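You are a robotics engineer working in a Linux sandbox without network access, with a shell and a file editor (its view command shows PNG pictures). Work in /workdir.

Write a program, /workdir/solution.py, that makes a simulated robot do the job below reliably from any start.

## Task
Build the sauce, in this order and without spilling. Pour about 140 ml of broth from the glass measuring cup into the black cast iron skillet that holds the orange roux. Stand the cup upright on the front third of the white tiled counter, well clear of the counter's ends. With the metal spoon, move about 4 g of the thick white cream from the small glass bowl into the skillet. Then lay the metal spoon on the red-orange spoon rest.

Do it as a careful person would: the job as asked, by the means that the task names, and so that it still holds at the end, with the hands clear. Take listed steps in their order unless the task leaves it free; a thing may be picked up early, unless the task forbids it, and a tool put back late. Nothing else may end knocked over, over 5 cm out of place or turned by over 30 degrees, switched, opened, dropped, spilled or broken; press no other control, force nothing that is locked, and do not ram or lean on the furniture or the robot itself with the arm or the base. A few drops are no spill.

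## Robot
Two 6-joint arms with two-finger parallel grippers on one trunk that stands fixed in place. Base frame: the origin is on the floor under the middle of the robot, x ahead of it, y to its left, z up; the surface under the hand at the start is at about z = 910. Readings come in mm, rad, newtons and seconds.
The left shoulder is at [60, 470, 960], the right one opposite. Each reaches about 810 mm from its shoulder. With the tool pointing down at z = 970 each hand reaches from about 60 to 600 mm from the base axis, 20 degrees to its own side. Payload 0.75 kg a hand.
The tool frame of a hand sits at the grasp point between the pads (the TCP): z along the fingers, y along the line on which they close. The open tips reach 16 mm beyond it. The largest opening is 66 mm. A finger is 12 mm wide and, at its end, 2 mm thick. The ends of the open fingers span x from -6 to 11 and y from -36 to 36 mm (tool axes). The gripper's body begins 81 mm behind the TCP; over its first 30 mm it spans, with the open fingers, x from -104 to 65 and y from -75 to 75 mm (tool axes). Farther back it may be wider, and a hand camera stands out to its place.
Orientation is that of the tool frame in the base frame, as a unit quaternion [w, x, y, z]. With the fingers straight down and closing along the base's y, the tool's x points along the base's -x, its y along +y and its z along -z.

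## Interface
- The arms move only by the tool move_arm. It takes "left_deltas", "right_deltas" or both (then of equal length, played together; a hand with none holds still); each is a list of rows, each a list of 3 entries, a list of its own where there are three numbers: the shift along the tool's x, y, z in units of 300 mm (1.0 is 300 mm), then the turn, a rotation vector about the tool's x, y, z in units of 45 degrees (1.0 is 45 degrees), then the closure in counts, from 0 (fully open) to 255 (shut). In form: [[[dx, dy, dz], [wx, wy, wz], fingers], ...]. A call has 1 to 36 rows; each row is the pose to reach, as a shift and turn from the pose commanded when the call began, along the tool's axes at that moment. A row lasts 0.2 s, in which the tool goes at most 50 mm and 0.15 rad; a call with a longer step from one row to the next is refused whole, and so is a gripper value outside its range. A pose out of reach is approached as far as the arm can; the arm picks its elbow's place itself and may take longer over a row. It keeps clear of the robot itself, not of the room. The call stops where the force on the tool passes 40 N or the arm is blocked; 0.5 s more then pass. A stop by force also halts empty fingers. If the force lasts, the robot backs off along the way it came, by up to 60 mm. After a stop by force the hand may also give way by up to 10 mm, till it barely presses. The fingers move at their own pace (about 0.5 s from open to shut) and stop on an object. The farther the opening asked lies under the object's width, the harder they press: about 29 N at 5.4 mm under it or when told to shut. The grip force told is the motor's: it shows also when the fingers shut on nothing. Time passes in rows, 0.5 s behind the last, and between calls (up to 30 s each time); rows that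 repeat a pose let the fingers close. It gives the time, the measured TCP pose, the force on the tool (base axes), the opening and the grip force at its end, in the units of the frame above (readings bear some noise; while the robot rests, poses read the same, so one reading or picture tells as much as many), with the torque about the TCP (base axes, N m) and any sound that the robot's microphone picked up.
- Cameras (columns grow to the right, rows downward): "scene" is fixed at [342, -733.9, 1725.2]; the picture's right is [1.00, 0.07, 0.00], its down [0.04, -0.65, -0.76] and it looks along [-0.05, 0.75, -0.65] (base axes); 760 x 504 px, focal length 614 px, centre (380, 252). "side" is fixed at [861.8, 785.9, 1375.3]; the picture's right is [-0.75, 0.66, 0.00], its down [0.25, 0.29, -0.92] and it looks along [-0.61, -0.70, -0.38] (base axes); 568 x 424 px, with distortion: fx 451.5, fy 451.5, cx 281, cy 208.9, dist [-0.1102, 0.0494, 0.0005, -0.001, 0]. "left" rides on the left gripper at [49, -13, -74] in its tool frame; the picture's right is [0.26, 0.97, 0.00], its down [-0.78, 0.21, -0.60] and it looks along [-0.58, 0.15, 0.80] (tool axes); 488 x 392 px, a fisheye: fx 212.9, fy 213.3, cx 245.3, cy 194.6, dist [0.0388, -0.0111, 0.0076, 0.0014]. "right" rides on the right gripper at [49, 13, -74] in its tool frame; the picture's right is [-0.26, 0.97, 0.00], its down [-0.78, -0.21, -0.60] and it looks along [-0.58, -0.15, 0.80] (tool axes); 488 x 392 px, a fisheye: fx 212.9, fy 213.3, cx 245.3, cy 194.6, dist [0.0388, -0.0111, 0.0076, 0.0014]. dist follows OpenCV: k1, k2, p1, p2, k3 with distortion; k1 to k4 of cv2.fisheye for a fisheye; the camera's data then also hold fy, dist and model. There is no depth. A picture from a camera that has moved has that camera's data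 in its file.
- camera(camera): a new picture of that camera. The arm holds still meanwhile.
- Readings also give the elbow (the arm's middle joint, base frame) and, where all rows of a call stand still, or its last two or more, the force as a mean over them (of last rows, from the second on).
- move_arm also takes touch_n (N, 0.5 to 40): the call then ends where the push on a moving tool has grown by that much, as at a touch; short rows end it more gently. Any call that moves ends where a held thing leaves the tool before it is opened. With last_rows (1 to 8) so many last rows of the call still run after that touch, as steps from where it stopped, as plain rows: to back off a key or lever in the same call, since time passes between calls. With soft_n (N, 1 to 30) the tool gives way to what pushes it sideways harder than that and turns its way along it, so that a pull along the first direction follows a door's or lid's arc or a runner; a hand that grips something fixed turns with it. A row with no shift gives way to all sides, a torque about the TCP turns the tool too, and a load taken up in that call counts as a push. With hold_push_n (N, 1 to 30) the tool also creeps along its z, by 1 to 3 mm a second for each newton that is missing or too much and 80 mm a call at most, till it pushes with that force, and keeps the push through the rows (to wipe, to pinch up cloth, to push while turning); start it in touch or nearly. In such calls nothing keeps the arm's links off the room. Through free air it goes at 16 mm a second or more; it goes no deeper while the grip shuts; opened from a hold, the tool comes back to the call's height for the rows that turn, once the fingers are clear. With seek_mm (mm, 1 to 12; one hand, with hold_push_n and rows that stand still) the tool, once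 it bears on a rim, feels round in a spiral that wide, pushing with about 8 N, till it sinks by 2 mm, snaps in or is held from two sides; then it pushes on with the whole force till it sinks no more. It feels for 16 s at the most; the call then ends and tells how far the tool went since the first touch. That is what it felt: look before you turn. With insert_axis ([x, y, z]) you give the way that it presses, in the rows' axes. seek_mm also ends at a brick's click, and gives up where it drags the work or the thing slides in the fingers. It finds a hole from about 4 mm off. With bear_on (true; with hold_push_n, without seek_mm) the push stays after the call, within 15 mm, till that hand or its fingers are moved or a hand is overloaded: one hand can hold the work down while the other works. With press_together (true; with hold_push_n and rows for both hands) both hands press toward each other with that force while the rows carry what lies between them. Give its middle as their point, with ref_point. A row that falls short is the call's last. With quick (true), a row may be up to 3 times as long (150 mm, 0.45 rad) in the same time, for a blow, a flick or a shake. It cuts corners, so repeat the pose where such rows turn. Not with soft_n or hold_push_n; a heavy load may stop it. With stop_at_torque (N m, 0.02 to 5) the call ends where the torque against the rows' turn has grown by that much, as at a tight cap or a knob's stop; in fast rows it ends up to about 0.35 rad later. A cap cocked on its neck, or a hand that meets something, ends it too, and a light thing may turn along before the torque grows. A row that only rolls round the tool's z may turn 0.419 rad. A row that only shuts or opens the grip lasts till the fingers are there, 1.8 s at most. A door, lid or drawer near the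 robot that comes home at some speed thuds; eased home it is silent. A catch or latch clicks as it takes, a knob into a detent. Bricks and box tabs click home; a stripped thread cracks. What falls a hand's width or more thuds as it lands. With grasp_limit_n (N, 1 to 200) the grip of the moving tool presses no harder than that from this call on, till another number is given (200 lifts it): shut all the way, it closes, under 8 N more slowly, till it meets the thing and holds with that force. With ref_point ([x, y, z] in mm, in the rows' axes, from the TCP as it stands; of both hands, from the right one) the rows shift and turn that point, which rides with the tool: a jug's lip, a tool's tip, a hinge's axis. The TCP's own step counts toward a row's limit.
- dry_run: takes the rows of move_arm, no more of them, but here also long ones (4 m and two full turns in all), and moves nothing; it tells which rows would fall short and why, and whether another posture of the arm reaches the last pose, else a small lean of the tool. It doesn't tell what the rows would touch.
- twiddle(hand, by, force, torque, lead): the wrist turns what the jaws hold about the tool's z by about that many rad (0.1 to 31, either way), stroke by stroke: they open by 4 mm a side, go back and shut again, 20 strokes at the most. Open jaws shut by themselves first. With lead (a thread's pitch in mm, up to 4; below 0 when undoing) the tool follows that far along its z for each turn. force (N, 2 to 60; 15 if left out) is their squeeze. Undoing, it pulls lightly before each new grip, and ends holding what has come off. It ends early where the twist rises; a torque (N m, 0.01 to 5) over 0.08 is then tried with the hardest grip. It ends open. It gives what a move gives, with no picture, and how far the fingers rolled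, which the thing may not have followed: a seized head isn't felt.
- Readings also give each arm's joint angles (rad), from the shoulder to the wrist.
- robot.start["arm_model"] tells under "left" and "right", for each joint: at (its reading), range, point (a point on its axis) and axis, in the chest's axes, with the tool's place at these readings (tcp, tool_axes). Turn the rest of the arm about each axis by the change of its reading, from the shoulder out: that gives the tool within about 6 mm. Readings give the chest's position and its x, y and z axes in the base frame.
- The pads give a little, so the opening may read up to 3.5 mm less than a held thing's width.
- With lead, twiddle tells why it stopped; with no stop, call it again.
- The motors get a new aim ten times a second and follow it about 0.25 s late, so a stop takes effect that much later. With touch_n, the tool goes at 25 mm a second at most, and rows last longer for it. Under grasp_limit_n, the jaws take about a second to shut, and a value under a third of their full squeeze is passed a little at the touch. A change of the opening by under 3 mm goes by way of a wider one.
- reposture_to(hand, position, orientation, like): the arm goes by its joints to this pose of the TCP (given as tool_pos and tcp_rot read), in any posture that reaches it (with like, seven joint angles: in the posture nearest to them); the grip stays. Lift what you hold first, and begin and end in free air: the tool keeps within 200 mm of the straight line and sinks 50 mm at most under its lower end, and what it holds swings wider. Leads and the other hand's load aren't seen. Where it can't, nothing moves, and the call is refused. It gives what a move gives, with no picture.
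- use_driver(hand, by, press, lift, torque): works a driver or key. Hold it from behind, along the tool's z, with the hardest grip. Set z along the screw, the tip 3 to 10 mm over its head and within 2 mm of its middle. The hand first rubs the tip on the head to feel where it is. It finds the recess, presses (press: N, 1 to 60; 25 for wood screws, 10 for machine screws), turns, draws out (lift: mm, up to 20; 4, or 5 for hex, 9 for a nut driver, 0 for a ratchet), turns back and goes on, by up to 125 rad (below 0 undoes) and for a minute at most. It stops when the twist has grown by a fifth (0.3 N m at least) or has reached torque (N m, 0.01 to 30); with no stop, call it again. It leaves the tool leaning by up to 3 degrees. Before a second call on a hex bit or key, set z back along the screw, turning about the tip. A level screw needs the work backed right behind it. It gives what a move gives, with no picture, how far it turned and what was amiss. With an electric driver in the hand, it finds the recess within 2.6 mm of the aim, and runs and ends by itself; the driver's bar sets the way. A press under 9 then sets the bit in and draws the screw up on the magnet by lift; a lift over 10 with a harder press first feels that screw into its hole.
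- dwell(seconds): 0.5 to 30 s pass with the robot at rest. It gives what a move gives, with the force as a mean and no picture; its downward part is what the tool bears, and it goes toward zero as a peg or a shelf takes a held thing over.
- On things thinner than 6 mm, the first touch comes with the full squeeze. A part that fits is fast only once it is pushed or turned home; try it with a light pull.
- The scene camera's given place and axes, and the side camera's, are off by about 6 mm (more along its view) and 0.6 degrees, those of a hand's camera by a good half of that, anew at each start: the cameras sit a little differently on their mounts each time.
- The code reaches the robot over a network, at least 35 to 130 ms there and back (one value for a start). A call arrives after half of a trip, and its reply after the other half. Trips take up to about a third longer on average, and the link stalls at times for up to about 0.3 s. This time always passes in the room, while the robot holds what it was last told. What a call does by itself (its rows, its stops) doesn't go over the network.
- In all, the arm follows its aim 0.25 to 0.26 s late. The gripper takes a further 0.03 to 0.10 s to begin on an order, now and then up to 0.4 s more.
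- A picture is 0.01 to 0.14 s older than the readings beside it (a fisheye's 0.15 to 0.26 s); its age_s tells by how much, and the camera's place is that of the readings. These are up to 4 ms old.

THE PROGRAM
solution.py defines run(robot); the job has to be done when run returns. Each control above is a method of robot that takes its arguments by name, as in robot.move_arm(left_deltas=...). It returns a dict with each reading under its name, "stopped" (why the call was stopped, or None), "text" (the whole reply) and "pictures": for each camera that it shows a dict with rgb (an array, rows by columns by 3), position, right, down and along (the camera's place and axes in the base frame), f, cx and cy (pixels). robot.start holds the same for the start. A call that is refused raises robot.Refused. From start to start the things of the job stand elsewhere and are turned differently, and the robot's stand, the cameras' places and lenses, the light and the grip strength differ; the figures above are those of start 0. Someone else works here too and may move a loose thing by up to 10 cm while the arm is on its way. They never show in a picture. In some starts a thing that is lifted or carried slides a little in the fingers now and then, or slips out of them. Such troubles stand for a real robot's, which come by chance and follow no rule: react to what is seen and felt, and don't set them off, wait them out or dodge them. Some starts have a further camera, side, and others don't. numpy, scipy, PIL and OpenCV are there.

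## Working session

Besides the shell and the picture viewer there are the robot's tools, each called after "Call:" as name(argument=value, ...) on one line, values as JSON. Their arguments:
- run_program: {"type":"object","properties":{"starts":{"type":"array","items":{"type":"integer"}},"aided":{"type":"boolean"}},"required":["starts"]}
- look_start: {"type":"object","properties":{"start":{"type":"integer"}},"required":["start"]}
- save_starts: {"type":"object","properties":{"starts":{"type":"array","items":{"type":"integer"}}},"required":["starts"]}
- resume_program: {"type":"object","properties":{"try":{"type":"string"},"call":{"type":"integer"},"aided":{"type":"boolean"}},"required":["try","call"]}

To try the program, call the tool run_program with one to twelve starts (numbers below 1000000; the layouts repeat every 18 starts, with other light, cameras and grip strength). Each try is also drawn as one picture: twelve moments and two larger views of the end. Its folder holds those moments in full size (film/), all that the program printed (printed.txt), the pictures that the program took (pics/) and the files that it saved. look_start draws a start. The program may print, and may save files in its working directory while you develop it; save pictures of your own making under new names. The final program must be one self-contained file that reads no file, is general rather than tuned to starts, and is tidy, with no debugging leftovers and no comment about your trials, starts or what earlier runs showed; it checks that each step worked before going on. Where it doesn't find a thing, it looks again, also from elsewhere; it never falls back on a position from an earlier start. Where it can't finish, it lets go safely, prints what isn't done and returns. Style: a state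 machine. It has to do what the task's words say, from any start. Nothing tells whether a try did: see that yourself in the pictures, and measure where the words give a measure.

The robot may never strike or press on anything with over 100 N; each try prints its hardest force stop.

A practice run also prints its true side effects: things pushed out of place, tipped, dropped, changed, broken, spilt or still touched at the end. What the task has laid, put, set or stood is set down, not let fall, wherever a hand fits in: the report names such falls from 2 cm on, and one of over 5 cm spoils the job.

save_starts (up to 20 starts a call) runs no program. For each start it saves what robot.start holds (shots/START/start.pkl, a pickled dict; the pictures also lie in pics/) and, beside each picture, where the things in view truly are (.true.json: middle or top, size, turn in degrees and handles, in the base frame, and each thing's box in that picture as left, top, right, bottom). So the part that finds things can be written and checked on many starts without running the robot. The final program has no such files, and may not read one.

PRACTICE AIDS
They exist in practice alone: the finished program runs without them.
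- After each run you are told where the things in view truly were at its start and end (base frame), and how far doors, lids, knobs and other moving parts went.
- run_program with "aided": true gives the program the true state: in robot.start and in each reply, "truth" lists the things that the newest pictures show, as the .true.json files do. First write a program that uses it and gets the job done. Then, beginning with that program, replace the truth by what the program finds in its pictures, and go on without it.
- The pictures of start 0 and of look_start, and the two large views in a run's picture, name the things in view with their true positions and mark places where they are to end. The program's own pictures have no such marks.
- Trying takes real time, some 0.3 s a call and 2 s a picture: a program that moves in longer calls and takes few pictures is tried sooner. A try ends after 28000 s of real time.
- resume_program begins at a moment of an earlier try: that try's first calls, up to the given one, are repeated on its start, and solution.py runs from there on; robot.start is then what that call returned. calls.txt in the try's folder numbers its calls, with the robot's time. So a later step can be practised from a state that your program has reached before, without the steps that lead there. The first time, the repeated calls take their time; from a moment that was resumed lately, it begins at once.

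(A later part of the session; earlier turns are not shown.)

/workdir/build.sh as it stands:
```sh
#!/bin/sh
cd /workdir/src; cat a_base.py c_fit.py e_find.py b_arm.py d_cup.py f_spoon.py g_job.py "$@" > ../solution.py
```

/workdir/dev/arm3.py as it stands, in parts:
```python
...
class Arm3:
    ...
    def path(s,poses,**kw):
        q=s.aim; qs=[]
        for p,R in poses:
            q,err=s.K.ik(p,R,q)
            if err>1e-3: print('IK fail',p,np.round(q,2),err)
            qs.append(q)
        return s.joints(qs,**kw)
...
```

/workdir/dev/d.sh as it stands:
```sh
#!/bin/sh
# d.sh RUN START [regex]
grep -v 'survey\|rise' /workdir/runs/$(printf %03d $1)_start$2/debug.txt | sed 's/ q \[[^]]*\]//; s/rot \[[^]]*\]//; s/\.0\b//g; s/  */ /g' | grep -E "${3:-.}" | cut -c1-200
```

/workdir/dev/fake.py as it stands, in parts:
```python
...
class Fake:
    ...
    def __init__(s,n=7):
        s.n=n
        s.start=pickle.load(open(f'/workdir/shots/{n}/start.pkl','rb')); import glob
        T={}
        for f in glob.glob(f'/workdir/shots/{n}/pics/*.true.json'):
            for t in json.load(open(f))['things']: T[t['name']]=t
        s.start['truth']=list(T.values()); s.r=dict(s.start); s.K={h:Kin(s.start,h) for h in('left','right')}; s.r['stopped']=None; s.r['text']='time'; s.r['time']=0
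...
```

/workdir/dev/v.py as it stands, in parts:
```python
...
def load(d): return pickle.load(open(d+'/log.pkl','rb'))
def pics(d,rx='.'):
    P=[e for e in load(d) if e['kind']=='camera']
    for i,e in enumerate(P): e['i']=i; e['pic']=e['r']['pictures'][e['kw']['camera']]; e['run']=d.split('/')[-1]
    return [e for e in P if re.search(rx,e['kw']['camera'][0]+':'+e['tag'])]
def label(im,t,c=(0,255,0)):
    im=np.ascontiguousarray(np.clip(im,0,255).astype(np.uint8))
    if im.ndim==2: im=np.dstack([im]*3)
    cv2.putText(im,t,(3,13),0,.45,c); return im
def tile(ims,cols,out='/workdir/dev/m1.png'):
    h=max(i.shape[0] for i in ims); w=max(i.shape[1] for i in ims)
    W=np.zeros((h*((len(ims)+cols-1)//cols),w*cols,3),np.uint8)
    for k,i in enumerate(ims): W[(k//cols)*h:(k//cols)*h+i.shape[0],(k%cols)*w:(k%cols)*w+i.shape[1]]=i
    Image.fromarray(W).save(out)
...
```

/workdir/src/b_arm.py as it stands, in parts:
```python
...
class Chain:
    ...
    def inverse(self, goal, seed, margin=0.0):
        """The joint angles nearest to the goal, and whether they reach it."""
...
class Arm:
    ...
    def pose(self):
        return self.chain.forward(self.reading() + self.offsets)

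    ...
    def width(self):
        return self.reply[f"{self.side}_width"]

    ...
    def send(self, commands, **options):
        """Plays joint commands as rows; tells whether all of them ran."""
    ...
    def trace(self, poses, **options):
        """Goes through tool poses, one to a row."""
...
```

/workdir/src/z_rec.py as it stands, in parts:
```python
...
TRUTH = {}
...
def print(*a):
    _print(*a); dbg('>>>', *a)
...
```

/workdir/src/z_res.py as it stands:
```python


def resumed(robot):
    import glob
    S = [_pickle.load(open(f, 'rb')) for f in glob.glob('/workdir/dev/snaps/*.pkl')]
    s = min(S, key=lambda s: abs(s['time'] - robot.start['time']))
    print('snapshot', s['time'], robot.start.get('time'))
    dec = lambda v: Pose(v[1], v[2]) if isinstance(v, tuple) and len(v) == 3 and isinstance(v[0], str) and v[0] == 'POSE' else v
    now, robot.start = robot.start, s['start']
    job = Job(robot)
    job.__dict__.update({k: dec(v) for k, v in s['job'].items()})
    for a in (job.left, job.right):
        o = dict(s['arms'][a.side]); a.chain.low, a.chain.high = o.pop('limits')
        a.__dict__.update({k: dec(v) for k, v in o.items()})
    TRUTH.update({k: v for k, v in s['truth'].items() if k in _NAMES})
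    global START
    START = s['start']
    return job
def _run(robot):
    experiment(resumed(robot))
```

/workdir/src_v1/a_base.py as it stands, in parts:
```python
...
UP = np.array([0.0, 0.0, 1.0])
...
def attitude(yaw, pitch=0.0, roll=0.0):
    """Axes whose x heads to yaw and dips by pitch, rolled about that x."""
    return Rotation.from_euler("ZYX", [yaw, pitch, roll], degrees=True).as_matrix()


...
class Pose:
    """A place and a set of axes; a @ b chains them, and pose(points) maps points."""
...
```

```bash
cd /workdir; dev/d.sh 31 3 | sed -n '1,40p'; cat runs/031_start3/calls.txt | sed -n '36,50p' | cut -c1-220
```

```text
 #27 t=48.7 w7 r check_pan aim [ 331.4 -120. 1093.5] err [-1. 3.9 -3.3] F [11.3, 9.4, 5] w 66 ([420, -260, 959], -135, 0, 910)
 #28 t=52.7 w7 l check_pan aim [ 321.5 66.1 1108.2] err [-8.9 -4.8 1.6] F [-6.4, 9.9, -4] w 66 ([447, 331, 919], -166, 0, 910)
 [pic 12 call 29 right check_pan] ([420, -260, 959], -135, 0, 910)
 [pic 13 call 30 left check_pan] ([447, 331, 919], -166, 0, 910)
pan [419.51 -40.98 910.39] [418.87 -36.2 914.43]
 #31 t=54.9 w3 r check_cup aim [ 417. -258.7 1084.1] err [-1.1 1.1 3.9] F [-12.1, -5.2, -8] w 66 ([420, -260, 959], -135, 0, 910)
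 [pic 14 call 32 right check_cup] ([420, -260, 959], -135, 0, 910)
standing [ 442.27 -249.24 912.02] 44.78 73.65 0
 #33 t=57.8 w4 r take_cup aim [ 360.3 -330.6 1045.2] err [-1.2 -0.5 0.8] F [12.1, 4.3, 3.6] w 66 ([420, -260, 959], -135, 0, 910)
 [pic 15 call 34 right take_cup] ([420, -260, 959], -135, 0, 910)
before 0.62 [-3.43 -4.27 1.8 ] 0
 #35 t=59.3 w2 r take_cup aim [ 376.7 -315.1 1005.6] err [0.6 0.5 1.7] F [-0.6, -1.5, 7.2] w 32 ([420, -260, 959], -135, 0, 910)
 [pic 16 call 36 right take_cup] ([420, -260, 959], -135, 0, 910)
before 0.55 [-0.02 1.06 -0.76] 0
 #37 t=62.1 w4 r take_cup aim [ 402.2 -288.7 963.4] err [-0.2 -1.5 -1. ] F [-11.7, -6.7, -0.4] w 32 ([420, -260, 959], -135, 0, 910)
 #38 t=63.9 w8 r take_cup aim [ 402.2 -288.7 963.4] err [ 0.4 -1.1 -0.7] F [-8, -4.1, 1.2] w 4.8 ([424, -258, 959], -135, 0, 910)
 [pic 17 call 39 right take_cup] ([424, -258, 959], -135, 0, 910)
held 0.78 [-46.36 0.15 40.49] 73.61
 #40 t=65.9 w4 r take_cup.carry_cup aim [ 402.1 -288.8 990.7] err [ -2.2 -2.1 -15.4] F [2.8, 1, -17.4] w 4.8 ([420, -260, 969], -135, 3, 917)
 [pic 18 call 41 right take_cup.watch_cup] ([420, -259, 969], -135, 3, 917)
watch 0.65 4.8 [-46.1 0.09 40.39] 3.3 0.85 73.65 73.49
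 #42 t=67.8 w12 r take_cup.carry_cup aim [ 402.2 -288.7 1040.5] err [ 2.2 -1.2 7.4] F [2.5, 2.1, -7.8] w 0 ([414, -345, 960], -60, 83, 880)
setback 55
 # 43 ['stopped in row 1 (right hand): the held thing left the tool; the commanded pose is now the measured one']
>>> pour: the right arm was stopped (stopped in row 1 (right hand): the held thing left the tool; the commanded pose is now the measured one)
 #44 t=70 w7 r let_go.put_cup_down aim [ 404.3 -289.6 1048.4] err [-0.1 0.2 -0.3] F [2.5, 1.9, 2.7] w 32 ([443, -396, 945], -59, 83, 864)
 #45 t=71.5 w7 r let_go.put_cup_down aim [ 383.1 -310. 1088.8] err [-1. -0.1 2.2] F [2.9, 3, -7.6] w 32 ([443, -396, 945], -59, 83, 864)
>>> find_cup: looking again on the right has not helped
>>> find_cup: looking again on the right has not helped
>>> find_cup: looking again on the right has not helped
>>> find_cup: looking again on the right has not helped
>>> Not done: the broth is not poured; the cup is not stood at the front of the counter; the cream is not in the skillet; the spoon is not on its rest.
>>> wall 1073 began 18:35:26
36 59.4 s camera
37 62.1 s move_arm
38 63.9 s move_arm
39 64.0 s camera
40 65.9 s move_arm
41 66.0 s camera
42 67.8 s move_arm
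43 68.6 s move_arm
44 70.0 s move_arm
45 71.5 s move_arm
46 72.7 s move_arm
47 75.9 s move_arm
48 79.3 s move_arm
49 79.4 s camera
50 81.4 s move_arm
```

View /workdir/runs/031_start3/film.png

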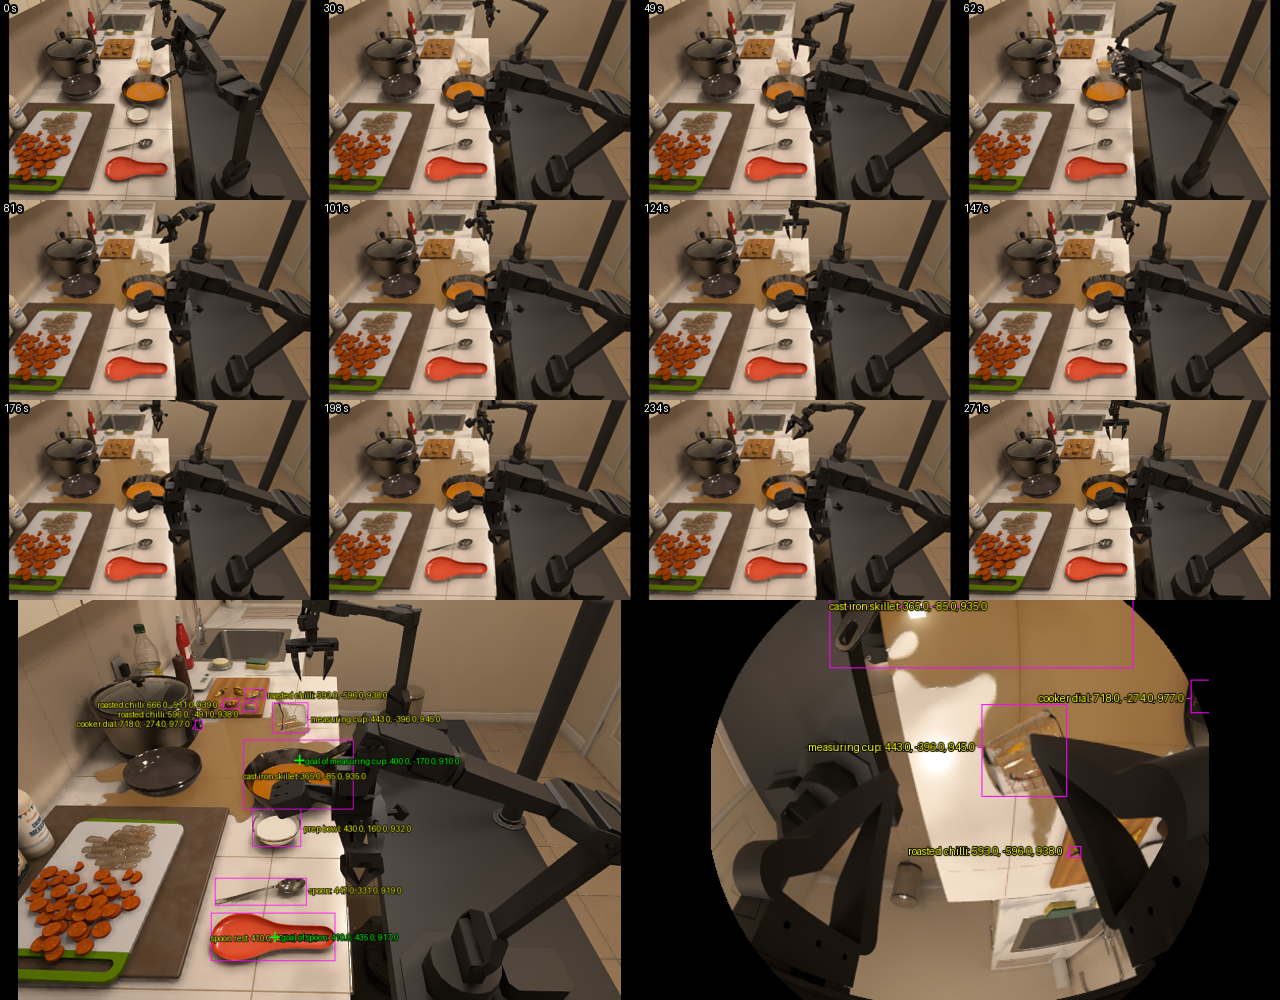

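```bash
cd /workdir; cat > src/x5.py <<'E'


def experiment(self):
    arm = self.right
    def note():
        t = TRUTH['measuring cup']
        print(arm.reply['time'], np.round(arm.pose().pos, 1), arm.width(), arm.reply['right_gripper_force'], t['centre'], t['yaw'], t['tilt'], t['foot_top_z'])
    self.cup_hold = self.cup_hold
    for h in range(36, 100, 6):
        try:
            arm.trace([Pose(self.cup.pos + h * UP, attitude(self.cup.yaw)) @ self.cup_hold.inverse()], hold=0, learn=False)
        except Trouble as e:
            print(e)
        note()
        if arm.width() < 1: break
    for k in range(4):
        arm.send([arm.commanded]); note()
E
python dev/snap.py 31 3 41 && ./build.sh z_rec.py z_res.py x5.py && python -c "import solution" && echo built; dev/d.sh 31 9 | sed -n '1,62p' | cut -c1-170
```

```text
saved 65.9 take_cup.watch_cup camera
built
 #27 t=48.5 w6 r check_pan aim [ 274.2 -34. 1103.7] err [-3.4 -0.3 -6.6] F [0, -1, 3.7] w 66.1 ([370, -160, 959], -135, 0, 910)
 #28 t=52.6 w8 l check_pan aim [ 248.5 169. 1112.7] err [-4.8 -1.2 -1.2] F [6, -4.1, 6.6] w 66.1 ([319, 386, 919], -162, 0, 910)
 [pic 12 call 29 right check_pan] ([370, -160, 959], -135, 0, 910)
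 [pic 13 call 30 left check_pan] ([319, 386, 919], -162, 0, 910)
pan [344.73 62.3 917. ] [366.04 61.86 911.21]
 #31 t=54.9 w2 r check_cup aim [ 345.5 -162.8 1090.9] err [ 0.2 1.4 -3.3] F [-0.1, 0.8, -8.2] w 66.1 ([370, -160, 959], -135, 0, 910)
 [pic 14 call 32 right check_cup] ([370, -160, 959], -135, 0, 910)
standing [ 369.34 -145.12 916.13] 44.39 73.29 0
 #33 t=62.6 w8 r take_cup aim [ 285. -224. 1149.3] err [-1.1 -0.1 7.2] F [4.6, 7.6, 4.8] w 66.1 ([370, -160, 959], -135, 0, 910)
 #34 t=64.4 w5 r take_cup aim [ 285. -224. 1049.3] err [ 2.5 -3.9 1.7] F [2.8, -0.5, 5.7] w 66.1 ([370, -160, 959], -135, 0, 910)
 #35 t=65.5 w1 r take_cup aim [ 285. -224. 1049.3] err [-2.2 0.5 1.2] F [0.4, -0.9, 5.9] w 66.1 ([370, -160, 959], -135, 0, 910)
 [pic 15 call 36 right take_cup] ([370, -160, 959], -135, 0, 910)
before 0.47 [-0.43 -4.05 -0.47] -3
 #37 t=67.2 w2 r take_cup aim [ 305.6 -209.5 1007.4] err [ 1.3 -0.8 1.6] F [-1.3, 2, 7.4] w 31.9 ([370, -160, 959], -135, 0, 910)
 [pic 16 call 38 right take_cup] ([370, -160, 959], -135, 0, 910)
before 0.52 [ 1.13 0.11 -0.13] -3
 #39 t=70.2 w3 r take_cup aim [ 333.4 -185.3 965.8] err [-0.8 -1.7 -4.1] F [-10.2, -8.5, -0.9] w 32.2 ([370, -160, 959], -135, 0, 910)
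 #40 t=72 w5 r take_cup aim [ 333.4 -185.3 965.8] err [ 0.1 -1.5 -4.2] F [-9.6, -8, 0.2] w 4.2 ([373, -159, 959], -137, 0, 910)
 [pic 17 call 41 right take_cup] ([373, -159, 959], -137, 0, 910)
held 0.73 [-45.9 -0.21 36.14] 73.3
 #42 t=73.9 w3 r take_cup.carry_cup aim [ 333.4 -185.3 986.5] err [ -1. -3.6 -16.9] F [1, 1.2, -17.5] w 4.2 ([373, -162, 964], -138, 3, 912)
 [pic 18 call 43 right take_cup.watch_cup] ([373, -162, 964], -138, 3, 912)
watch 0.73 4.2 [-45.49 -0.21 36.09] 3.37 0.71 73.29 73.19
 #44 t=75.9 w3 r take_cup.carry_cup aim [ 333.6 -185.1 1036.2] err [-3.1 -0.1 -6.1] F [1.8, 1, -17.4] w 4.2 ([371, -157, 1026], -137, 1, 977)
setback 55
 #45 t=78.8 w7 r pour.bring_cup_over_pan aim [ 232.8 -65.7 1035.2] err [-0.4 0.6 1.6] F [-2.7, -10.3, -6] w 4.2 ([270, -32, 1034], -131, 0, 985)
 [pic 19 call 46 left pour.bring_cup_over_pan.watch_pan] ([319, 386, 919], -162, 0, 910)
pan shift [1.49 0.54 0. ]
 #47 t=82 w13 r pour.tip_cup aim [ 227.4 -72.6 1059.5] err [-0.6 1.3 0.1] F [-8, -14.7, -14] w 4.2 ([264, -40, 1040], -131, 21, 970)
 [pic 20 call 48 right pour.watch_cup] ([264, -39, 1040], -131, 21, 970)
watch 0.53 4.2 [-44.98 -0.15 36.14] 21.8 1.1 73.29 73.11
 #49 t=89 w114 r pour.tip_cup aim [ 233.5 -65.7 1081.4] err [2.2 1.6 1.8] F [-6.8, -12.8, -10.9] w 4.2 ([268, -39, 1047], -131, 44, 967)
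 [pic 21 call 50 right pour.watch_cup] ([268, -39, 1047], -131, 44, 967)
watch 0.46 4.2 [-43.7 -0.09 38.05] 47.83 4.25 51.01 54.24
tilted 45.3 44.68 54.24 97.67
 #51 t=91.4 w72 r pour.tip_cup aim [ 238.5 -60.1 1084.8] err [-0.1 0. 1.3] F [-12.1, -24.8, -18.6] w 4.2 ([269, -36, 1048], -130, 48, 967)
 [pic 22 call 52 right pour.watch_cup] ([269, -36, 1048], -130, 48, 967)
watch 0.28 4.2 [-43.49 -0.02 38.24] 52.02 4.76 38.63 41.27
tilted 51.98 51.52 38.63 170.42
 #53 t=96.7 w60 r pour.tip_cup aim [ 235. -64.1 1028.3] err [-0.3 -2.5 -4.9] F [5.2, 16.7, -2.8] w 4.2 ([272, -33, 1022], -131, 3, 970)
 #54 t=99.1 w7 r stand_cup.put_cup_down.carry_cup aim [ 289.5 -180.9 1037.3] err [-1. 1.1 1.9] F [6.9, 13.1, -3.1] w 4.2 ([331, -154, 1039], -142, 4, 986)
 #55 t=100.8 w3 r stand_cup.put_cup_down.carry_cup aim [ 289.6 -180.9 987.3] err [ 0.6 -1.1 3.2] F [-1.6, 1.8, 2.8] w 4.2 ([332, -156, 991], -142, 4, 937)
 [pic 23 call 56 right stand_cup.put_cup_down.watch_cup] ([332, -156, 990], -142, 4, 937)
watch 0.54 4.2 [-48.15 -0.17 31.55] -7.64 -2.79 38.63 39.64
 #57 t=102.6 w3 r stand_cup.put_cup_down.carry_cup aim [ 287. -182.8 964.5] err [ 0.2 -0.3 1.9] F [-7.4, -11, -6.2] w 4.2 ([329, -158, 961], -142, 3, 909)
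 #58 t=104.5 w6 r stand_cup.put_cup_down.carry_cup aim [ 287. -182.8 948.5] err [ 3.1 3.2 12.5] F [-3.5, -4, 15.6] w 4.2 ([332, -154, 959], -143, 0, 910)
 #59 t=106.8 w3 r stand_cup.put_cup_down aim [ 287. -182.8 948.5] err [ 3.7 3.2 12.9] F [1.2, 1, 1.9] w 32.2 ([332, -154, 959], -143, 0, 910)
 #60 t=108.4 w2 r stand_cup.put_cup_down aim [ 265.8 -197.7 991.2] err [0.7 0.3 3.7] F [0.5, 0.5, -8.1] w 32.2 ([332, -154, 959], -143, 0, 910)
 #63 t=113.2 w3 r check_cup aim [ 308.4 -146.1 1084. ] err [ 1. -1.7 0.6] F [-6.8, -7.4, -3.9] w 66.1 ([332, -154, 959], -143, 0, 910)
 [pic 24 call 64 right check_cup] ([332, -154, 959], -143, 0, 910)
>>> check_cup: the measuring cup is not seen
 #103 t=169.8 w5 r check_pan aim [ 274.7 -33.1 1102.1] err [ 4.3 -0.8 -2. ] F [1.8, 2.4, 6.9] w 66.1 ([332, -154, 959], -143, 0, 910)
 #104 t=173.9 w5 l check_pan aim [ 248.8 169.7 1111.1] err [-0.4 0.2 1.1] F [8.5, -6.8, 7.5] w 66.1 ([319, 386, 919], -162, 0, 910)
 [pic 43 call 105 right check_pan] ([332, -154, 959], -143, 0, 910)
 [pic 44 call 106 left check_pan] ([319, 386, 919], -162, 0, 910)
pan [345.06 62.9 915.48] [366.7 61.63 909.73]
 #107 t=176.2 w2 r check_cup aim [ 305.4 -157.2 1084.8] err [-0.1 1.4 2.2] F [10.1, 11.3, 4.1] w 66.1 ([332, -154, 959], -143, 0, 910)
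 [pic 45 call 108 right check_cup] ([332, -154, 959], -143, 0, 910)
>>> check_cup: the measuring cup is not seen
 #147 t=231.5 w4 r check_pan aim [ 274.9 -32.9 1101.9] err [ 4.6 -1.1 -1.7] F [2.1, 0.8, 6.3] w 66.1 ([332, -154, 959], -143, 0, 910)
 #148 t=235.6 w4 l check_pan aim [ 248.9 169.8 1110.9] err [-3.5 -0.4 1.5] F [7.4, -4.5, 6.8] w 66.1 ([319, 386, 919], -162, 0, 910)
 [pic 64 call 149 right check_pan] ([332, -154, 959], -143, 0, 910)
```

Call:
resume_program(try="031_start3", call=41, aided=true)

```text
start 3: the program ran to its end; ended at 78 s after 15 calls; force stops 0; side effects: broth cup tipped; spilled 112 ml or g; broth cup is still touched; something was spilt; picture: runs/032_start3/film.png
truly, at the start (base frame, mm): measuring cup middle [420.0, -260.0, 959.0], turned -135.0 degrees; cast iron skillet middle [365.0, -85.0, 935.0], turned -135.0 degrees; front counter top [400.0, -170.0, 910.0], turned -90.0 degrees; spoon middle [447.0, 331.0, 919.0], turned -166.0 degrees; prep bowl middle [430.0, 160.0, 932.0], turned -90.0 degrees; spoon rest middle [410.0, 435.0, 917.0], turned -90.0 degrees; roasted chilli middle [596.0, -491.0, 938.0], turned -52.0 degrees; roasted chilli middle [593.0, -596.0, 938.0], turned 50.0 degrees; roasted chilli middle [666.0, -511.0, 939.0], turned -110.0 degrees; roasted chilli middle [659.0, -625.0, 938.0], turned 125.0 degrees
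truly, at the end (base frame, mm): measuring cup middle [409.0, -270.0, 1007.0], turned -136.0 degrees; cast iron skillet middle [365.0, -85.0, 935.0], turned -135.0 degrees; front counter top [400.0, -170.0, 910.0], turned -90.0 degrees; spoon middle [447.0, 331.0, 919.0], turned -166.0 degrees; prep bowl middle [430.0, 160.0, 932.0], turned -90.0 degrees; spoon rest middle [410.0, 435.0, 917.0], turned -90.0 degrees; roasted chilli middle [596.0, -491.0, 938.0], turned -52.0 degrees; cooker dial middle [718.0, -274.0, 977.0], turned to 0.0 degrees (shut 0.0, open 120.0); roasted chilli middle [666.0, -511.0, 939.0], turned -110.0 degrees; roasted chilli middle [593.0, -596.0, 938.0], turned 50.0 degrees; roasted chilli middle [734.0, -489.0, 936.0], turned -78.0 degrees; roasted chilli middle [659.0, -625.0, 938.0], turned 125.0 degrees; wooden board middle [665.0, -615.0, 919.0], turned -89.0 degrees
truly, parts that move: top drawer slides from 0 (shut) to 475 (open) mm: 0 at the start, 0 to 0 on the way, 0 at the end; cooker dial turns from 0 (shut) to 120 (open) degrees: 0 at the start, 0 to 0 on the way, 0 at the end
snapshot 65.9 66.0
66.8 [ 402.1 -291.2  992.3] 4.8 23.0 [423.0, -260.0, 988.0] -136.0 1 [939.0, 1038.0]
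67.6 [ 402.4 -291.1  998.7] 4.8 22.6 [424.0, -260.0, 995.0] -136.0 0 [946.0, 1044.0]
68.4 [ 401.8 -290.8 1003.7] 4.8 23.2 [423.0, -259.0, 1000.0] -136.0 1 [950.0, 1050.0]
69.2 [ 401.9 -290.  1009.7] 4.8 23.1 [423.0, -259.0, 1006.0] -136.0 1 [956.0, 1056.0]
70.0 [ 402.1 -289.1 1020.2] 6.8 4.1 [420.0, -260.0, 983.0] -136.0 30 [908.0, 1057.0]
70.8 [ 401.3 -289.4 1025.3] 7.1 23.0 [410.0, -270.0, 977.0] -136.0 43 [898.0, 1057.0]
71.5 [ 401.9 -289.3 1029.6] 7.1 22.8 [410.0, -270.0, 981.0] -136.0 44 [902.0, 1061.0]
72.3 [ 401.1 -289.7 1035.7] 7.1 22.7 [409.0, -271.0, 987.0] -136.0 44 [908.0, 1067.0]
73.1 [ 401.4 -289.4 1042.1] 7.1 22.7 [410.0, -270.0, 994.0] -136.0 44 [914.0, 1073.0]
73.9 [ 401.6 -289.4 1047.5] 7.1 22.9 [410.0, -271.0, 999.0] -136.0 44 [919.0, 1079.0]
74.7 [ 402.1 -289.1 1053.7] 7.1 23.0 [410.0, -270.0, 1005.0] -136.0 44 [926.0, 1085.0]
75.5 [ 402.1 -289.1 1054.2] 7.1 23.2 [410.0, -270.0, 1006.0] -136.0 44 [926.0, 1086.0]
76.3 [ 402.  -289.2 1054.7] 7.1 23.6 [410.0, -270.0, 1006.0] -136.0 44 [927.0, 1086.0]
77.1 [ 401.1 -289.5 1054.8] 7.1 23.3 [409.0, -271.0, 1006.0] -136.0 45 [927.0, 1086.0]
77.9 [ 401.2 -289.5 1055.3] 7.1 22.2 [409.0, -270.0, 1007.0] -136.0 44 [927.0, 1086.0]
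wall 125 began 18:58:29
```

```bash
cd /workdir; dev/d.sh 26 16 '^spoon|>>>|take_spoon aim|drop_cream aim|# ' | tail -42 | cut -c1-190; ls runs/032_start3/film
```

```text
 #93 t=154.1 w6 l take_spoon aim [366.8 159.9 929.8] err [ 0.5 -0.6 -0.7] F [1.7, -5.4, 6.8] w 5.8 ([364, 164, 919], -6, 3, 909)
 #94 t=155.7 w4 l take_spoon aim [367.1 184.9 947.8] err [-1.8 -1.7 -4.5] F [8, -11.9, -2.8] w 5.8 ([362, 188, 933], -6, 3, 923)
spoon 0.88 5.8 [94.26 0.36 15.53] -0.6
 #96 t=157.6 w5 l take_spoon aim [ 367.1 184.9 1047.8] err [-2.1 3.1 -3.9] F [1, -0.2, -9] w 5.8 ([362, 193, 1034], -6, 3, 1023)
spoon 0.81 5.8 [94.04 0.54 16.24] -1
spoon 0.92 5.8 [94.07 0.74 16.31] -1.14
spoon 0.92 5.8 [94.13 0.81 16.08] -0.95
 #106 t=172.6 w7 l drop_cream aim [ 330.7 -54.7 1030. ] err [-0.6 1.4 2.2] F [-7.5, 20.3, -7.4] w 5.8 ([328, -50, 1022], -38, 6, 1003)
spoon 0.87 5.8 [92.95 0.39 13.85] 0.22
>>> drop_cream: the skillet is not seen
 #135 t=223.5 w3 l take_spoon aim [365.5 159.1 930.4] err [ 1.2 -0.2 -0.2] F [0.3, 0.5, 4.7] w 32 ([363, 164, 919], -7, 4, 909)
 #136 t=224.5 w1 l take_spoon aim [365.5 159.1 930.4] err [-0.5 0.1 -2.7] F [6, -12.9, -1.1] w 32 ([363, 164, 919], -7, 4, 909)
 #137 t=225.4 w2 l take_spoon aim [365.5 159.1 930.4] err [-0. 1.3 -1.6] F [-0.2, 2.4, -6.8] w 32 ([363, 164, 919], -7, 4, 909)
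 #138 t=226.4 w1 l take_spoon aim [365.5 159.1 930.4] err [-0.2 0.6 -0.6] F [-1.2, 3.3, -8.1] w 32 ([363, 164, 919], -7, 4, 909)
 #139 t=227.9 w2 l take_spoon aim [365.5 159.1 930.4] err [-0.8 -0.3 -0.1] F [-0.4, 0.2, 0.2] w 5.8 ([362, 164, 919], -7, 4, 909)
 #140 t=229.5 w4 l take_spoon aim [365.3 184.1 948.4] err [-0.6 -0.8 -3.5] F [8.8, -10.8, -4.6] w 5.8 ([362, 188, 934], -7, 4, 924)
spoon 0.7 5.8 [94.99 0.34 14.76] -0.21
 #142 t=231.4 w6 l take_spoon aim [ 365.3 184.1 1048.4] err [-0.3 0.5 0.4] F [0.4, 0.6, -9.7] w 5.8 ([363, 190, 1037], -7, 3, 1027)
spoon 0.84 5.8 [94.74 0.28 14.76] -0.27
spoon 0.78 5.8 [95.04 0.23 14.07] 0.02
spoon 0.93 5.8 [94.94 0.41 14.06] -0.05
 #155 t=249.5 w5 l drop_cream aim [ 329.9 -54.3 1030.4] err [-0.4 -0.5 4.6] F [-8.3, 20.1, -7.3] w 5.8 ([327, -52, 1023], -38, 5, 1006)
spoon 0.87 5.8 [92.23 0.25 7.33] 3.71
>>> drop_cream: the skillet is not seen
 #183 t=300 w1 l take_spoon aim [365.7 158.7 946.1] err [0.9 0.2 0.3] F [-8.4, 9.8, -1.5] w 32 ([362, 163, 919], -7, 4, 909)
 #185 t=302.4 w3 l take_spoon aim [365. 158.1 930.7] err [0.1 1.2 1.4] F [0.7, -2.5, 5.8] w 32 ([362, 163, 919], -7, 4, 909)
 #186 t=303.4 w1 l take_spoon aim [365. 158.1 930.7] err [-0. -0.3 -0.4] F [2.2, -3.2, 5.1] w 32 ([362, 163, 919], -7, 4, 909)
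 #187 t=304.9 w4 l take_spoon aim [365. 158.1 930.7] err [ 0. 0.1 -1.1] F [0.3, -2.4, 5.4] w 5.8 ([362, 163, 919], -7, 5, 908)
 #188 t=306.4 w5 l take_spoon aim [364.6 183.1 948.7] err [-0.6 -1.4 -1.2] F [9.2, -11.2, -2.3] w 5.8 ([361, 187, 937], -7, 5, 926)
spoon 0.8 5.8 [94.64 0.83 14.43] -0
 #190 t=308.4 w8 l take_spoon aim [ 364.6 183.1 1048.7] err [ 0.2 1.6 -2.7] F [0.6, -0.5, -9.6] w 5.8 ([362, 190, 1035], -7, 5, 1024)
spoon 0.88 5.8 [94.45 1.01 14.57] -0.05
spoon 0.79 5.8 [91.97 0.57 8.48] 3.22
spoon 0.91 5.8 [91.88 -0. 7.99] 3.45
 # 203 ['stopped in row 9 (left hand): the held thing left the tool; the commanded pose is now the measured one']
>>> drop_cream: the left arm was stopped (stopped in row 9 (left hand): the held thing left the tool; the commanded pose is now the measured one)
>>> take_spoon: the spoon is not seen
>>> take_spoon: the spoon is not seen
>>> take_spoon: the spoon is not seen
>>> take_spoon: the spoon is not seen
>>> Not done: the cream is not in the skillet; the spoon is not on its rest.
>>> wall 2753 began 16:36:12
00_0s.png
01_6s.png
02_13s.png
03_30s.png
04_35s.png
05_40s.png
06_49s.png
07_55s.png
08_62s.png
09_68s.png
10_73s.png
11_78s.png
```

```bash
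cd /workdir; python - <<'E'
import sys; sys.path.insert(0,'dev')
from v import *
ims=[]
P=pics('runs/031_start3')
for i in (15,16,17): ims.append(label(cv2.resize(P[i]['pic']['rgb'][0:330,80:420],None,fx=1.6,fy=1.6,interpolation=cv2.INTER_CUBIC),str(i)))
im=np.array(Image.open('shots/3/pics/000_side.png').convert('RGB')) if glob.glob('shots/3/pics/000_side.png') else None
import json
for s in (0,3,5):
    f=glob.glob(f'shots/{s}/pics/*scene.png')[0]; T=json.load(open(f.replace('.png','.true.json')))
    T=T if isinstance(T,list) else T.get('things',T)
    b=[t for t in T if t['name']=='measuring cup'][0]; print(b)
    x0,y0,x1,y1=[int(v) for v in b['box']]; im=np.array(Image.open(f).convert('RGB'))[y0-8:y1+8,x0-8:x1+8]
    ims.append(label(cv2.resize(im,None,fx=6,fy=6,interpolation=cv2.INTER_CUBIC),'scene'))
tile(ims,3)
E
```

```text
{'name': 'measuring cup', 'centre': [370.0, -210.0, 959.0], 'size': [128.0, 99.0, 97.0], 'yaw': -135.0, 'tilt': 0, 'foot_top_z': [910.0, 1007.0], 'handles': [[329.0, -251.0, 965.0]], 'box': [388, 364, 459, 448]}
{'name': 'measuring cup', 'centre': [420.0, -260.0, 959.0], 'size': [128.0, 99.0, 97.0], 'yaw': -135.0, 'tilt': 0, 'foot_top_z': [910.0, 1007.0], 'handles': [[379.0, -301.0, 965.0]], 'box': [321, 143, 366, 188]}
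{'name': 'measuring cup', 'centre': [370.0, -310.0, 959.0], 'size': [128.0, 99.0, 97.0], 'yaw': -135.0, 'tilt': 0, 'foot_top_z': [910.0, 1007.0], 'handles': [[329.0, -351.0, 965.0]], 'box': [336, 141, 370, 185]}
```

View /workdir/dev/m1.png

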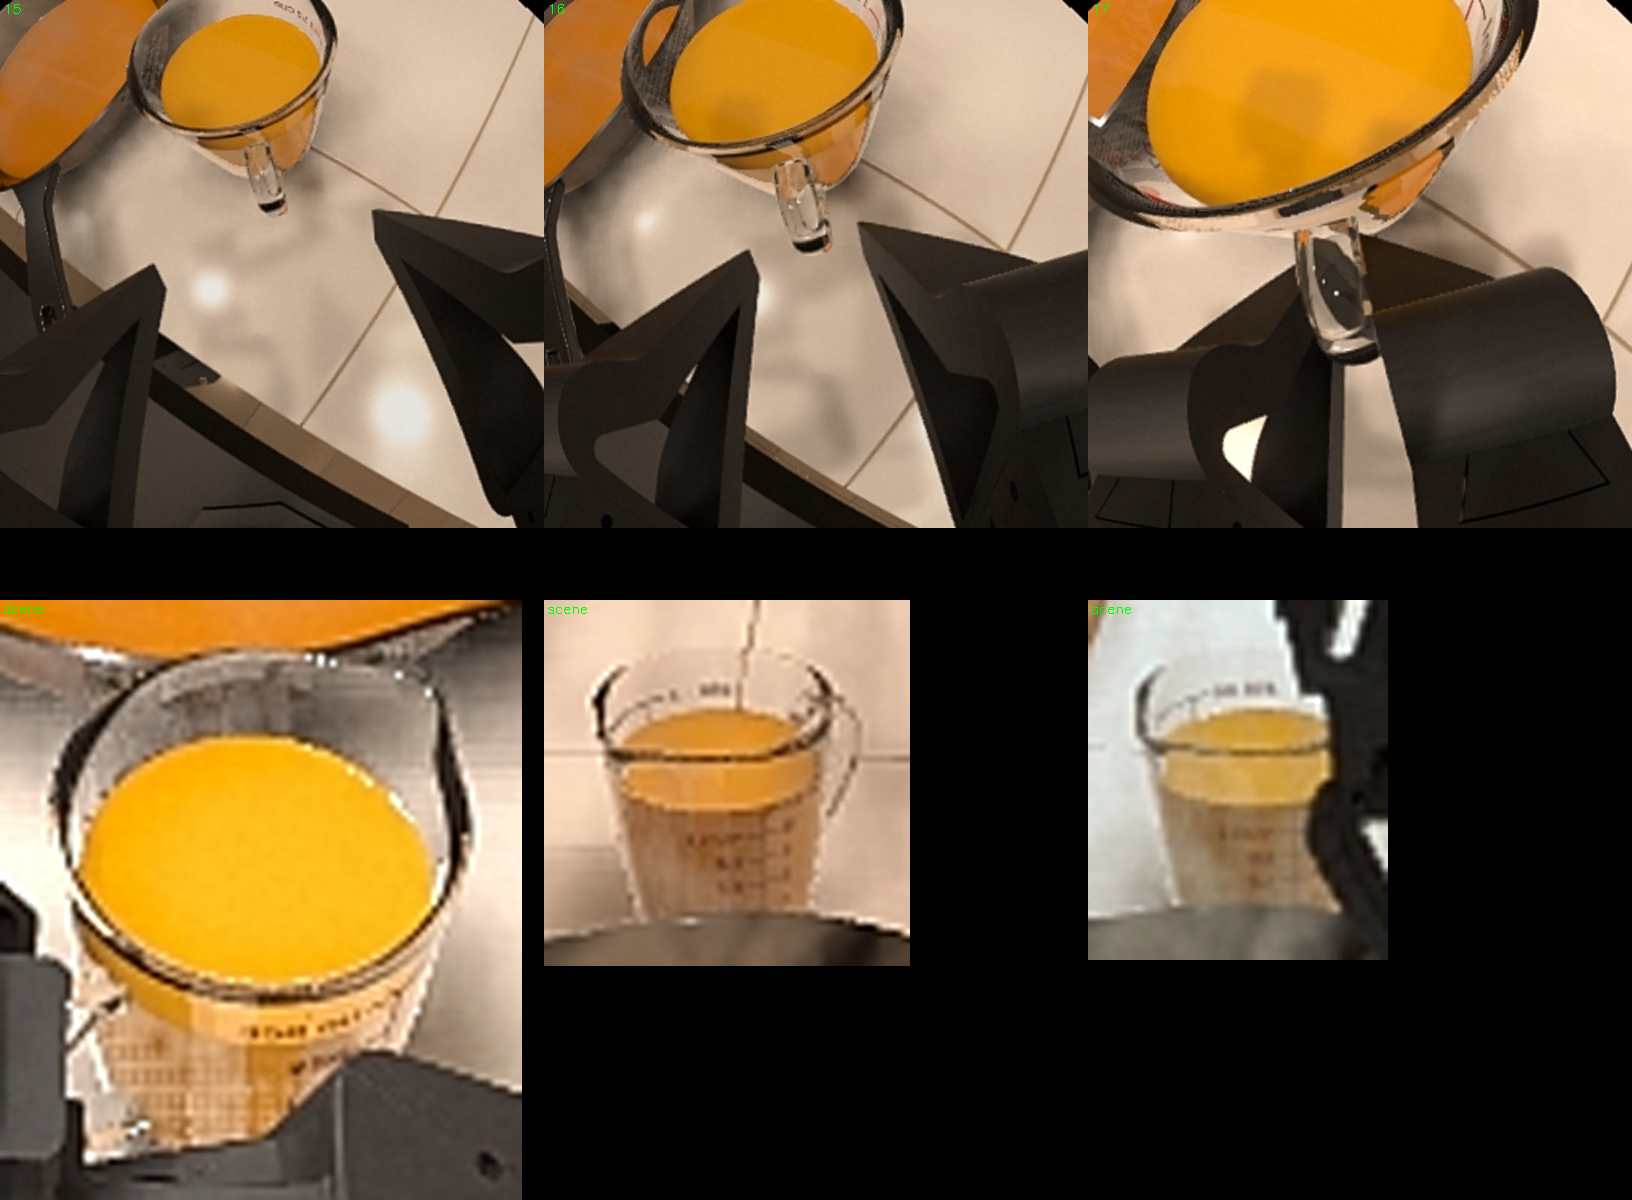

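```bash
cd /workdir; for s in 1 5 12 16 9; do echo == $s; dev/d.sh 31 $s '^(watch|tilted|standing|held|before|load|dipped|pan )|pic.*watch_cup' | sed 's/\[pic \([0-9]*\) call.*cup\]/pic\1/' | head -60 | awk '/^ pic/{t=$0;next}{print $0, t; t=""}' ; done | cut -c1-150; cat runs/028_start9/printed.txt
```

```text
== 1
pan [350.57 12.81 909.69] [364.59 11.83 914.22] 
standing [ 373.92 -194.46 912.54] 44.32 73.46 0 
before 0.57 [-1.88 -3.04 -0.35] 0 
before 0.5 [ 1.39 0.66 -0.09] 0 
held 0.76 [-46.42 0.21 38.23] 73.45 
watch 0.6 4.3 [-46.15 0.19 38.18] 2.85 0.7 73.46 73.5  pic18 ([371, -210, 970], -136, 2, 919)
pan shift [ 2.13 -0.57 0. ] 
watch 0.6 4.3 [-45.93 0.27 37.67] 21.41 0.73 73.46 73.47  pic20 ([315, -123, 1037], -108, 21, 968)
watch 0.63 4.3 [-45.18 0.09 38.56] 45.72 1.8 51.07 54.16  pic21 ([316, -122, 1044], -107, 44, 963)
tilted 45.19 44.65 54.16 98.95 
watch 0.54 4.3 [-44.94 0.09 38.53] 50.02 2.16 42.33 47.49  pic22 ([317, -121, 1043], -108, 48, 962)
tilted 49.68 49.66 47.49 130.8 
watch 0.66 4.3 [-44.64 0.08 38.53] 50.94 2.45 40.41 45.12  pic23 ([317, -120, 1043], -108, 49, 962)
tilted 50.8 50.64 45.12 141.84 
watch 0.76 4.3 [-45.64 0.02 37.35] -1.63 1.15 45.12 45.62  pic24 ([343, -213, 990], -123, 2, 939)
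standing [ 345.96 -192.56 916.34] 56.07 44.65 144.04 
load 0 
dipped 931.49 931.42 938.49 
load 3.93 
pan [-0.8 -0.06 -6.95] 
load 4.21 
== 5
pan [357.51 -90.53 909.83] [350.38 -91.66 910.54] 
standing [ 379.63 -298.62 910.31] 44.45 73.44 0 
before 0.53 [-3.47 -4.52 2.24] 0 
before 0.43 [ 0.64 -0.79 0.23] 0 
held 0.49 [-46.81 -0.1 40.75] 73.39 
watch 0.35 4.6 [-46.58 -0.04 40.69] 2.01 0.63 73.44 73.28  pic18 ([371, -307, 976], -134, 2, 924)
pan shift [-0.01 1.88 0. ] 
watch 0.65 4.6 [-46.34 -0.04 40.9 ] 22.28 1.08 73.44 73.3  pic20 ([301, -216, 1038], -116, 22, 969)
watch 0.5 4.4 [-46.3 -0.07 40.89] 44.37 1.07 51.48 51.6  pic21 ([301, -213, 1045], -114, 44, 965)
tilted 45.2 44.39 51.6 111.17 
watch 0.64 4.4 [-46.1 -0.18 40.95] 47.79 1.31 46.22 47.36  pic22 ([299, -215, 1045], -114, 47, 964)
tilted 47.59 47.55 47.36 131.29 
watch 0.66 4.4 [-46.01 -0.16 40.7 ] 48.63 1.31 44.27 45.92  pic23 ([300, -214, 1045], -113, 48, 964)
tilted 48.56 48.63 45.92 137.99 
watch 0.69 4.4 [-45.86 -0.49 40.45] -0.4 1.28 45.92 46.01  pic24 ([336, -303, 987], -134, 0, 938)
standing [ 351.89 -293. 913.95] 43.48 45.85 138.32 
load 0 
dipped 929.84 930.43 936.84 
load 5.12 
dipped 931.68 931.95 936.58 
load 6.83 
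dipped 935.1 934.54 936.58 
load 5.86 
dipped 934.09 933.94 934.09 
load 5.77 
dipped 933.87 933.71 933.87 
load 3.5 
pan [ 0.89 -2.49 -0.61] 
load 3.46 
== 12
pan [407.25 63.42 911.11] [407.05 61.32 910.8 ] 
standing [ 429.08 -144.19 911.38] 44.64 73.51 0 
before 0.57 [ 0.81 -0.36 -2.24] 0 
before 0.55 [ 1.02 -0.29 -0.24] 0 
held 0.79 [-46.25 0. 37.43] 73.52 
watch 0.78 4.6 [-45.52 0.05 37.6 ] 4.58 1.66 73.51 73.4  pic18 ([423, -158, 966], -136, 4, 912)
pan shift [ 1.71 -0.18 0. ] 
watch 0.65 4.6 [-45.21 0.11 37.21] 21.18 1.94 73.51 73.47  pic20 ([357, -82, 1042], -110, 21, 974)
watch 0.67 4.6 [-45.23 0.15 36.85] 44.4 1.64 50.99 52.68  pic21 ([356, -83, 1047], -109, 44, 967)
tilted 45.15 44.69 52.68 106.4 
watch 0.65 4.6 [-45.59 0.27 35.85] 46.63 0.78 46.31 47.08  pic22 ([358, -86, 1046], -110, 47, 966)
tilted 47.66 47.49 47.08 132.99 
watch 0.73 4.6 [-45.61 0.31 35.5 ] 47.44 0.59 46.07 44.03  pic23 ([357, -86, 1043], -110, 48, 962)
tilted 47.38 47.63 44.03 147.13 
watch 0.81 4.6 [-45.79 0.17 35.39] -0.65 0.82 44.03 44.71  pic24 ([387, -162, 991], -123, 0, 941)
standing [ 394.48 -143.22 915.5 ] 57.3 45.31 141.25 
load 0 
dipped 928.68 929.23 935.68 
load 4.59 
dipped 929.88 929.82 935.75 
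load 6.65 
dipped 932.76 931.69 934.9 
load 4.58 
pan [-0.77 -0.43 -4.67] 
load 4.73 
== 16
pan [ 402.85 -132.65 913.13] [ 410.7 -147.09 909.72] 
standing [ 427.69 -341.57 913.28] 44.04 73.17 0 
before 0.55 [-2.48 -3.52 3.8 ] 0 
before 0.53 [ 1.24 -0.04 -1. ] 0 
held 0.74 [-46. 0.24 41.3 ] 73.21 
watch 0.61 4.3 [-46.14 0.2 41.65] 1.63 -0.11 73.17 73.33  pic18 ([419, -357, 972], -135, 2, 921)
pan shift [ 0.11 2.59 -0. ] 
watch 0.59 4.3 [-45.99 0.16 41.79] 21.77 0.04 73.17 73.23  pic20 ([334, -252, 1042], -123, 22, 972)
watch 0.5 4.3 [-45.87 0.15 41.9 ] 44.98 0.4 51.1 53.13  pic21 ([334, -251, 1046], -123, 45, 967)
tilted 45.39 44.62 53.13 102.33 
watch 0.6 4.3 [-45.56 0.03 42.5 ] 49.48 1.07 43.94 48.37  pic22 ([334, -251, 1046], -122, 48, 966)
tilted 48.89 48.81 48.37 125.09 
watch 0.62 4.3 [-45.29 -0.1 42.63] 51.03 1.44 40.39 44.58  pic23 ([335, -250, 1046], -122, 50, 966)
tilted 50.8 50.65 44.58 142.74 
watch 0.81 4.3 [-46.36 -0.17 41.82] -1.86 -0.09 44.58 45.92  pic24 ([378, -353, 988], -145, 2, 937)
standing [ 389.78 -335.93 916.34] 34.41 43.78 146.41 
load 0 
dipped 929.02 927.49 936.02 
load 9.63 
dipped 930.99 930.23 935.46 
load 9.52 
dipped 932.82 932.7 932.82 
load 4.14 
pan [-0.24 -3.81 -0.08] 
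load 4.31 
== 9
pan [344.73 62.3 917. ] [366.04 61.86 911.21] 
standing [ 369.34 -145.12 916.13] 44.39 73.29 0 
before 0.47 [-0.43 -4.05 -0.47] -3 
before 0.52 [ 1.13 0.11 -0.13] -3 
held 0.73 [-45.9 -0.21 36.14] 73.3 
watch 0.73 4.2 [-45.49 -0.21 36.09] 3.37 0.71 73.29 73.19  pic18 ([373, -162, 964], -138, 3, 912)
pan shift [1.49 0.54 0. ] 
watch 0.53 4.2 [-44.98 -0.15 36.14] 21.8 1.1 73.29 73.11  pic20 ([264, -39, 1040], -131, 21, 970)
watch 0.46 4.2 [-43.7 -0.09 38.05] 47.83 4.25 51.01 54.24  pic21 ([268, -39, 1047], -131, 44, 967)
tilted 45.3 44.68 54.24 97.67 
watch 0.28 4.2 [-43.49 -0.02 38.24] 52.02 4.76 38.63 41.27  pic22 ([269, -36, 1048], -130, 48, 967)
tilted 51.98 51.52 38.63 170.42 
watch 0.54 4.2 [-48.15 -0.17 31.55] -7.64 -2.79 38.63 39.64  pic23 ([332, -156, 990], -142, 4, 937)
pan [345.06 62.9 915.48] [366.7 61.63 909.73] 
pan [345.12 62.64 915.56] [366.69 61.54 910.15] 
pan [344.91 62.8 914.95] [366.53 61.21 910.04] 
snapshot 51.1 51.2
err [-9.16  0.35  3.65]
p60 z34 s4 tip [-44.5  -1.3  32.1] w4.2 F33.1 200:3/4.2 13:3/4.2 8:11/5.0
p60 z39 s1 tip [-45.   -2.2  39.3] w4.2 F33.1 200:3/4.2 13:3/4.5 8:11/5.0
p60 z45 s1 tip [-45.7  -2.6  47. ] w4.5 F32.8 200:3/4.5 13:3/4.8 8:11/5.3
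p57 z34 s0 tip [-44.5  -2.8  32.5] w4.8 F32.8 200:3/4.5 13:3/4.8 8:12/5.3
p57 z39 s0 tip [-45.6  -2.8  38.9] w4.2 F33.6 200:3/4.2 13:3/4.8 8:12/5.3
p57 z45 s0 tip [-45.8  -2.6  47.1] w4.8 F33.1 200:3/4.5 13:3/5.0 8:12/5.6
p54 z36 s0 tip [-44.5  -3.1  35.9] w4.5 F32.0 200:2/4.5 13:3/4.8 8:12/5.3
p54 z42 s0 tip [-45.9  -3.3  42.5] w4.5 F33.0 200:3/4.5 13:3/5.0 8:13/5.3
p54 z48 s3 tip [-47.6  -2.2  49.8] w5.0 F33.0 200:5/5.0 13:10/5.3
p51 z42 s0 tip [-45.5  -2.9  40.1] w4.5 F32.6 200:3/4.5 13:4/5.0 8:13/5.3
p51 z48 s0 tip [-47.1  -3.5  49.8] w5.0 F33.0 200:3/5.0 13:11/5.3
wall 722 began 17:32:42
```

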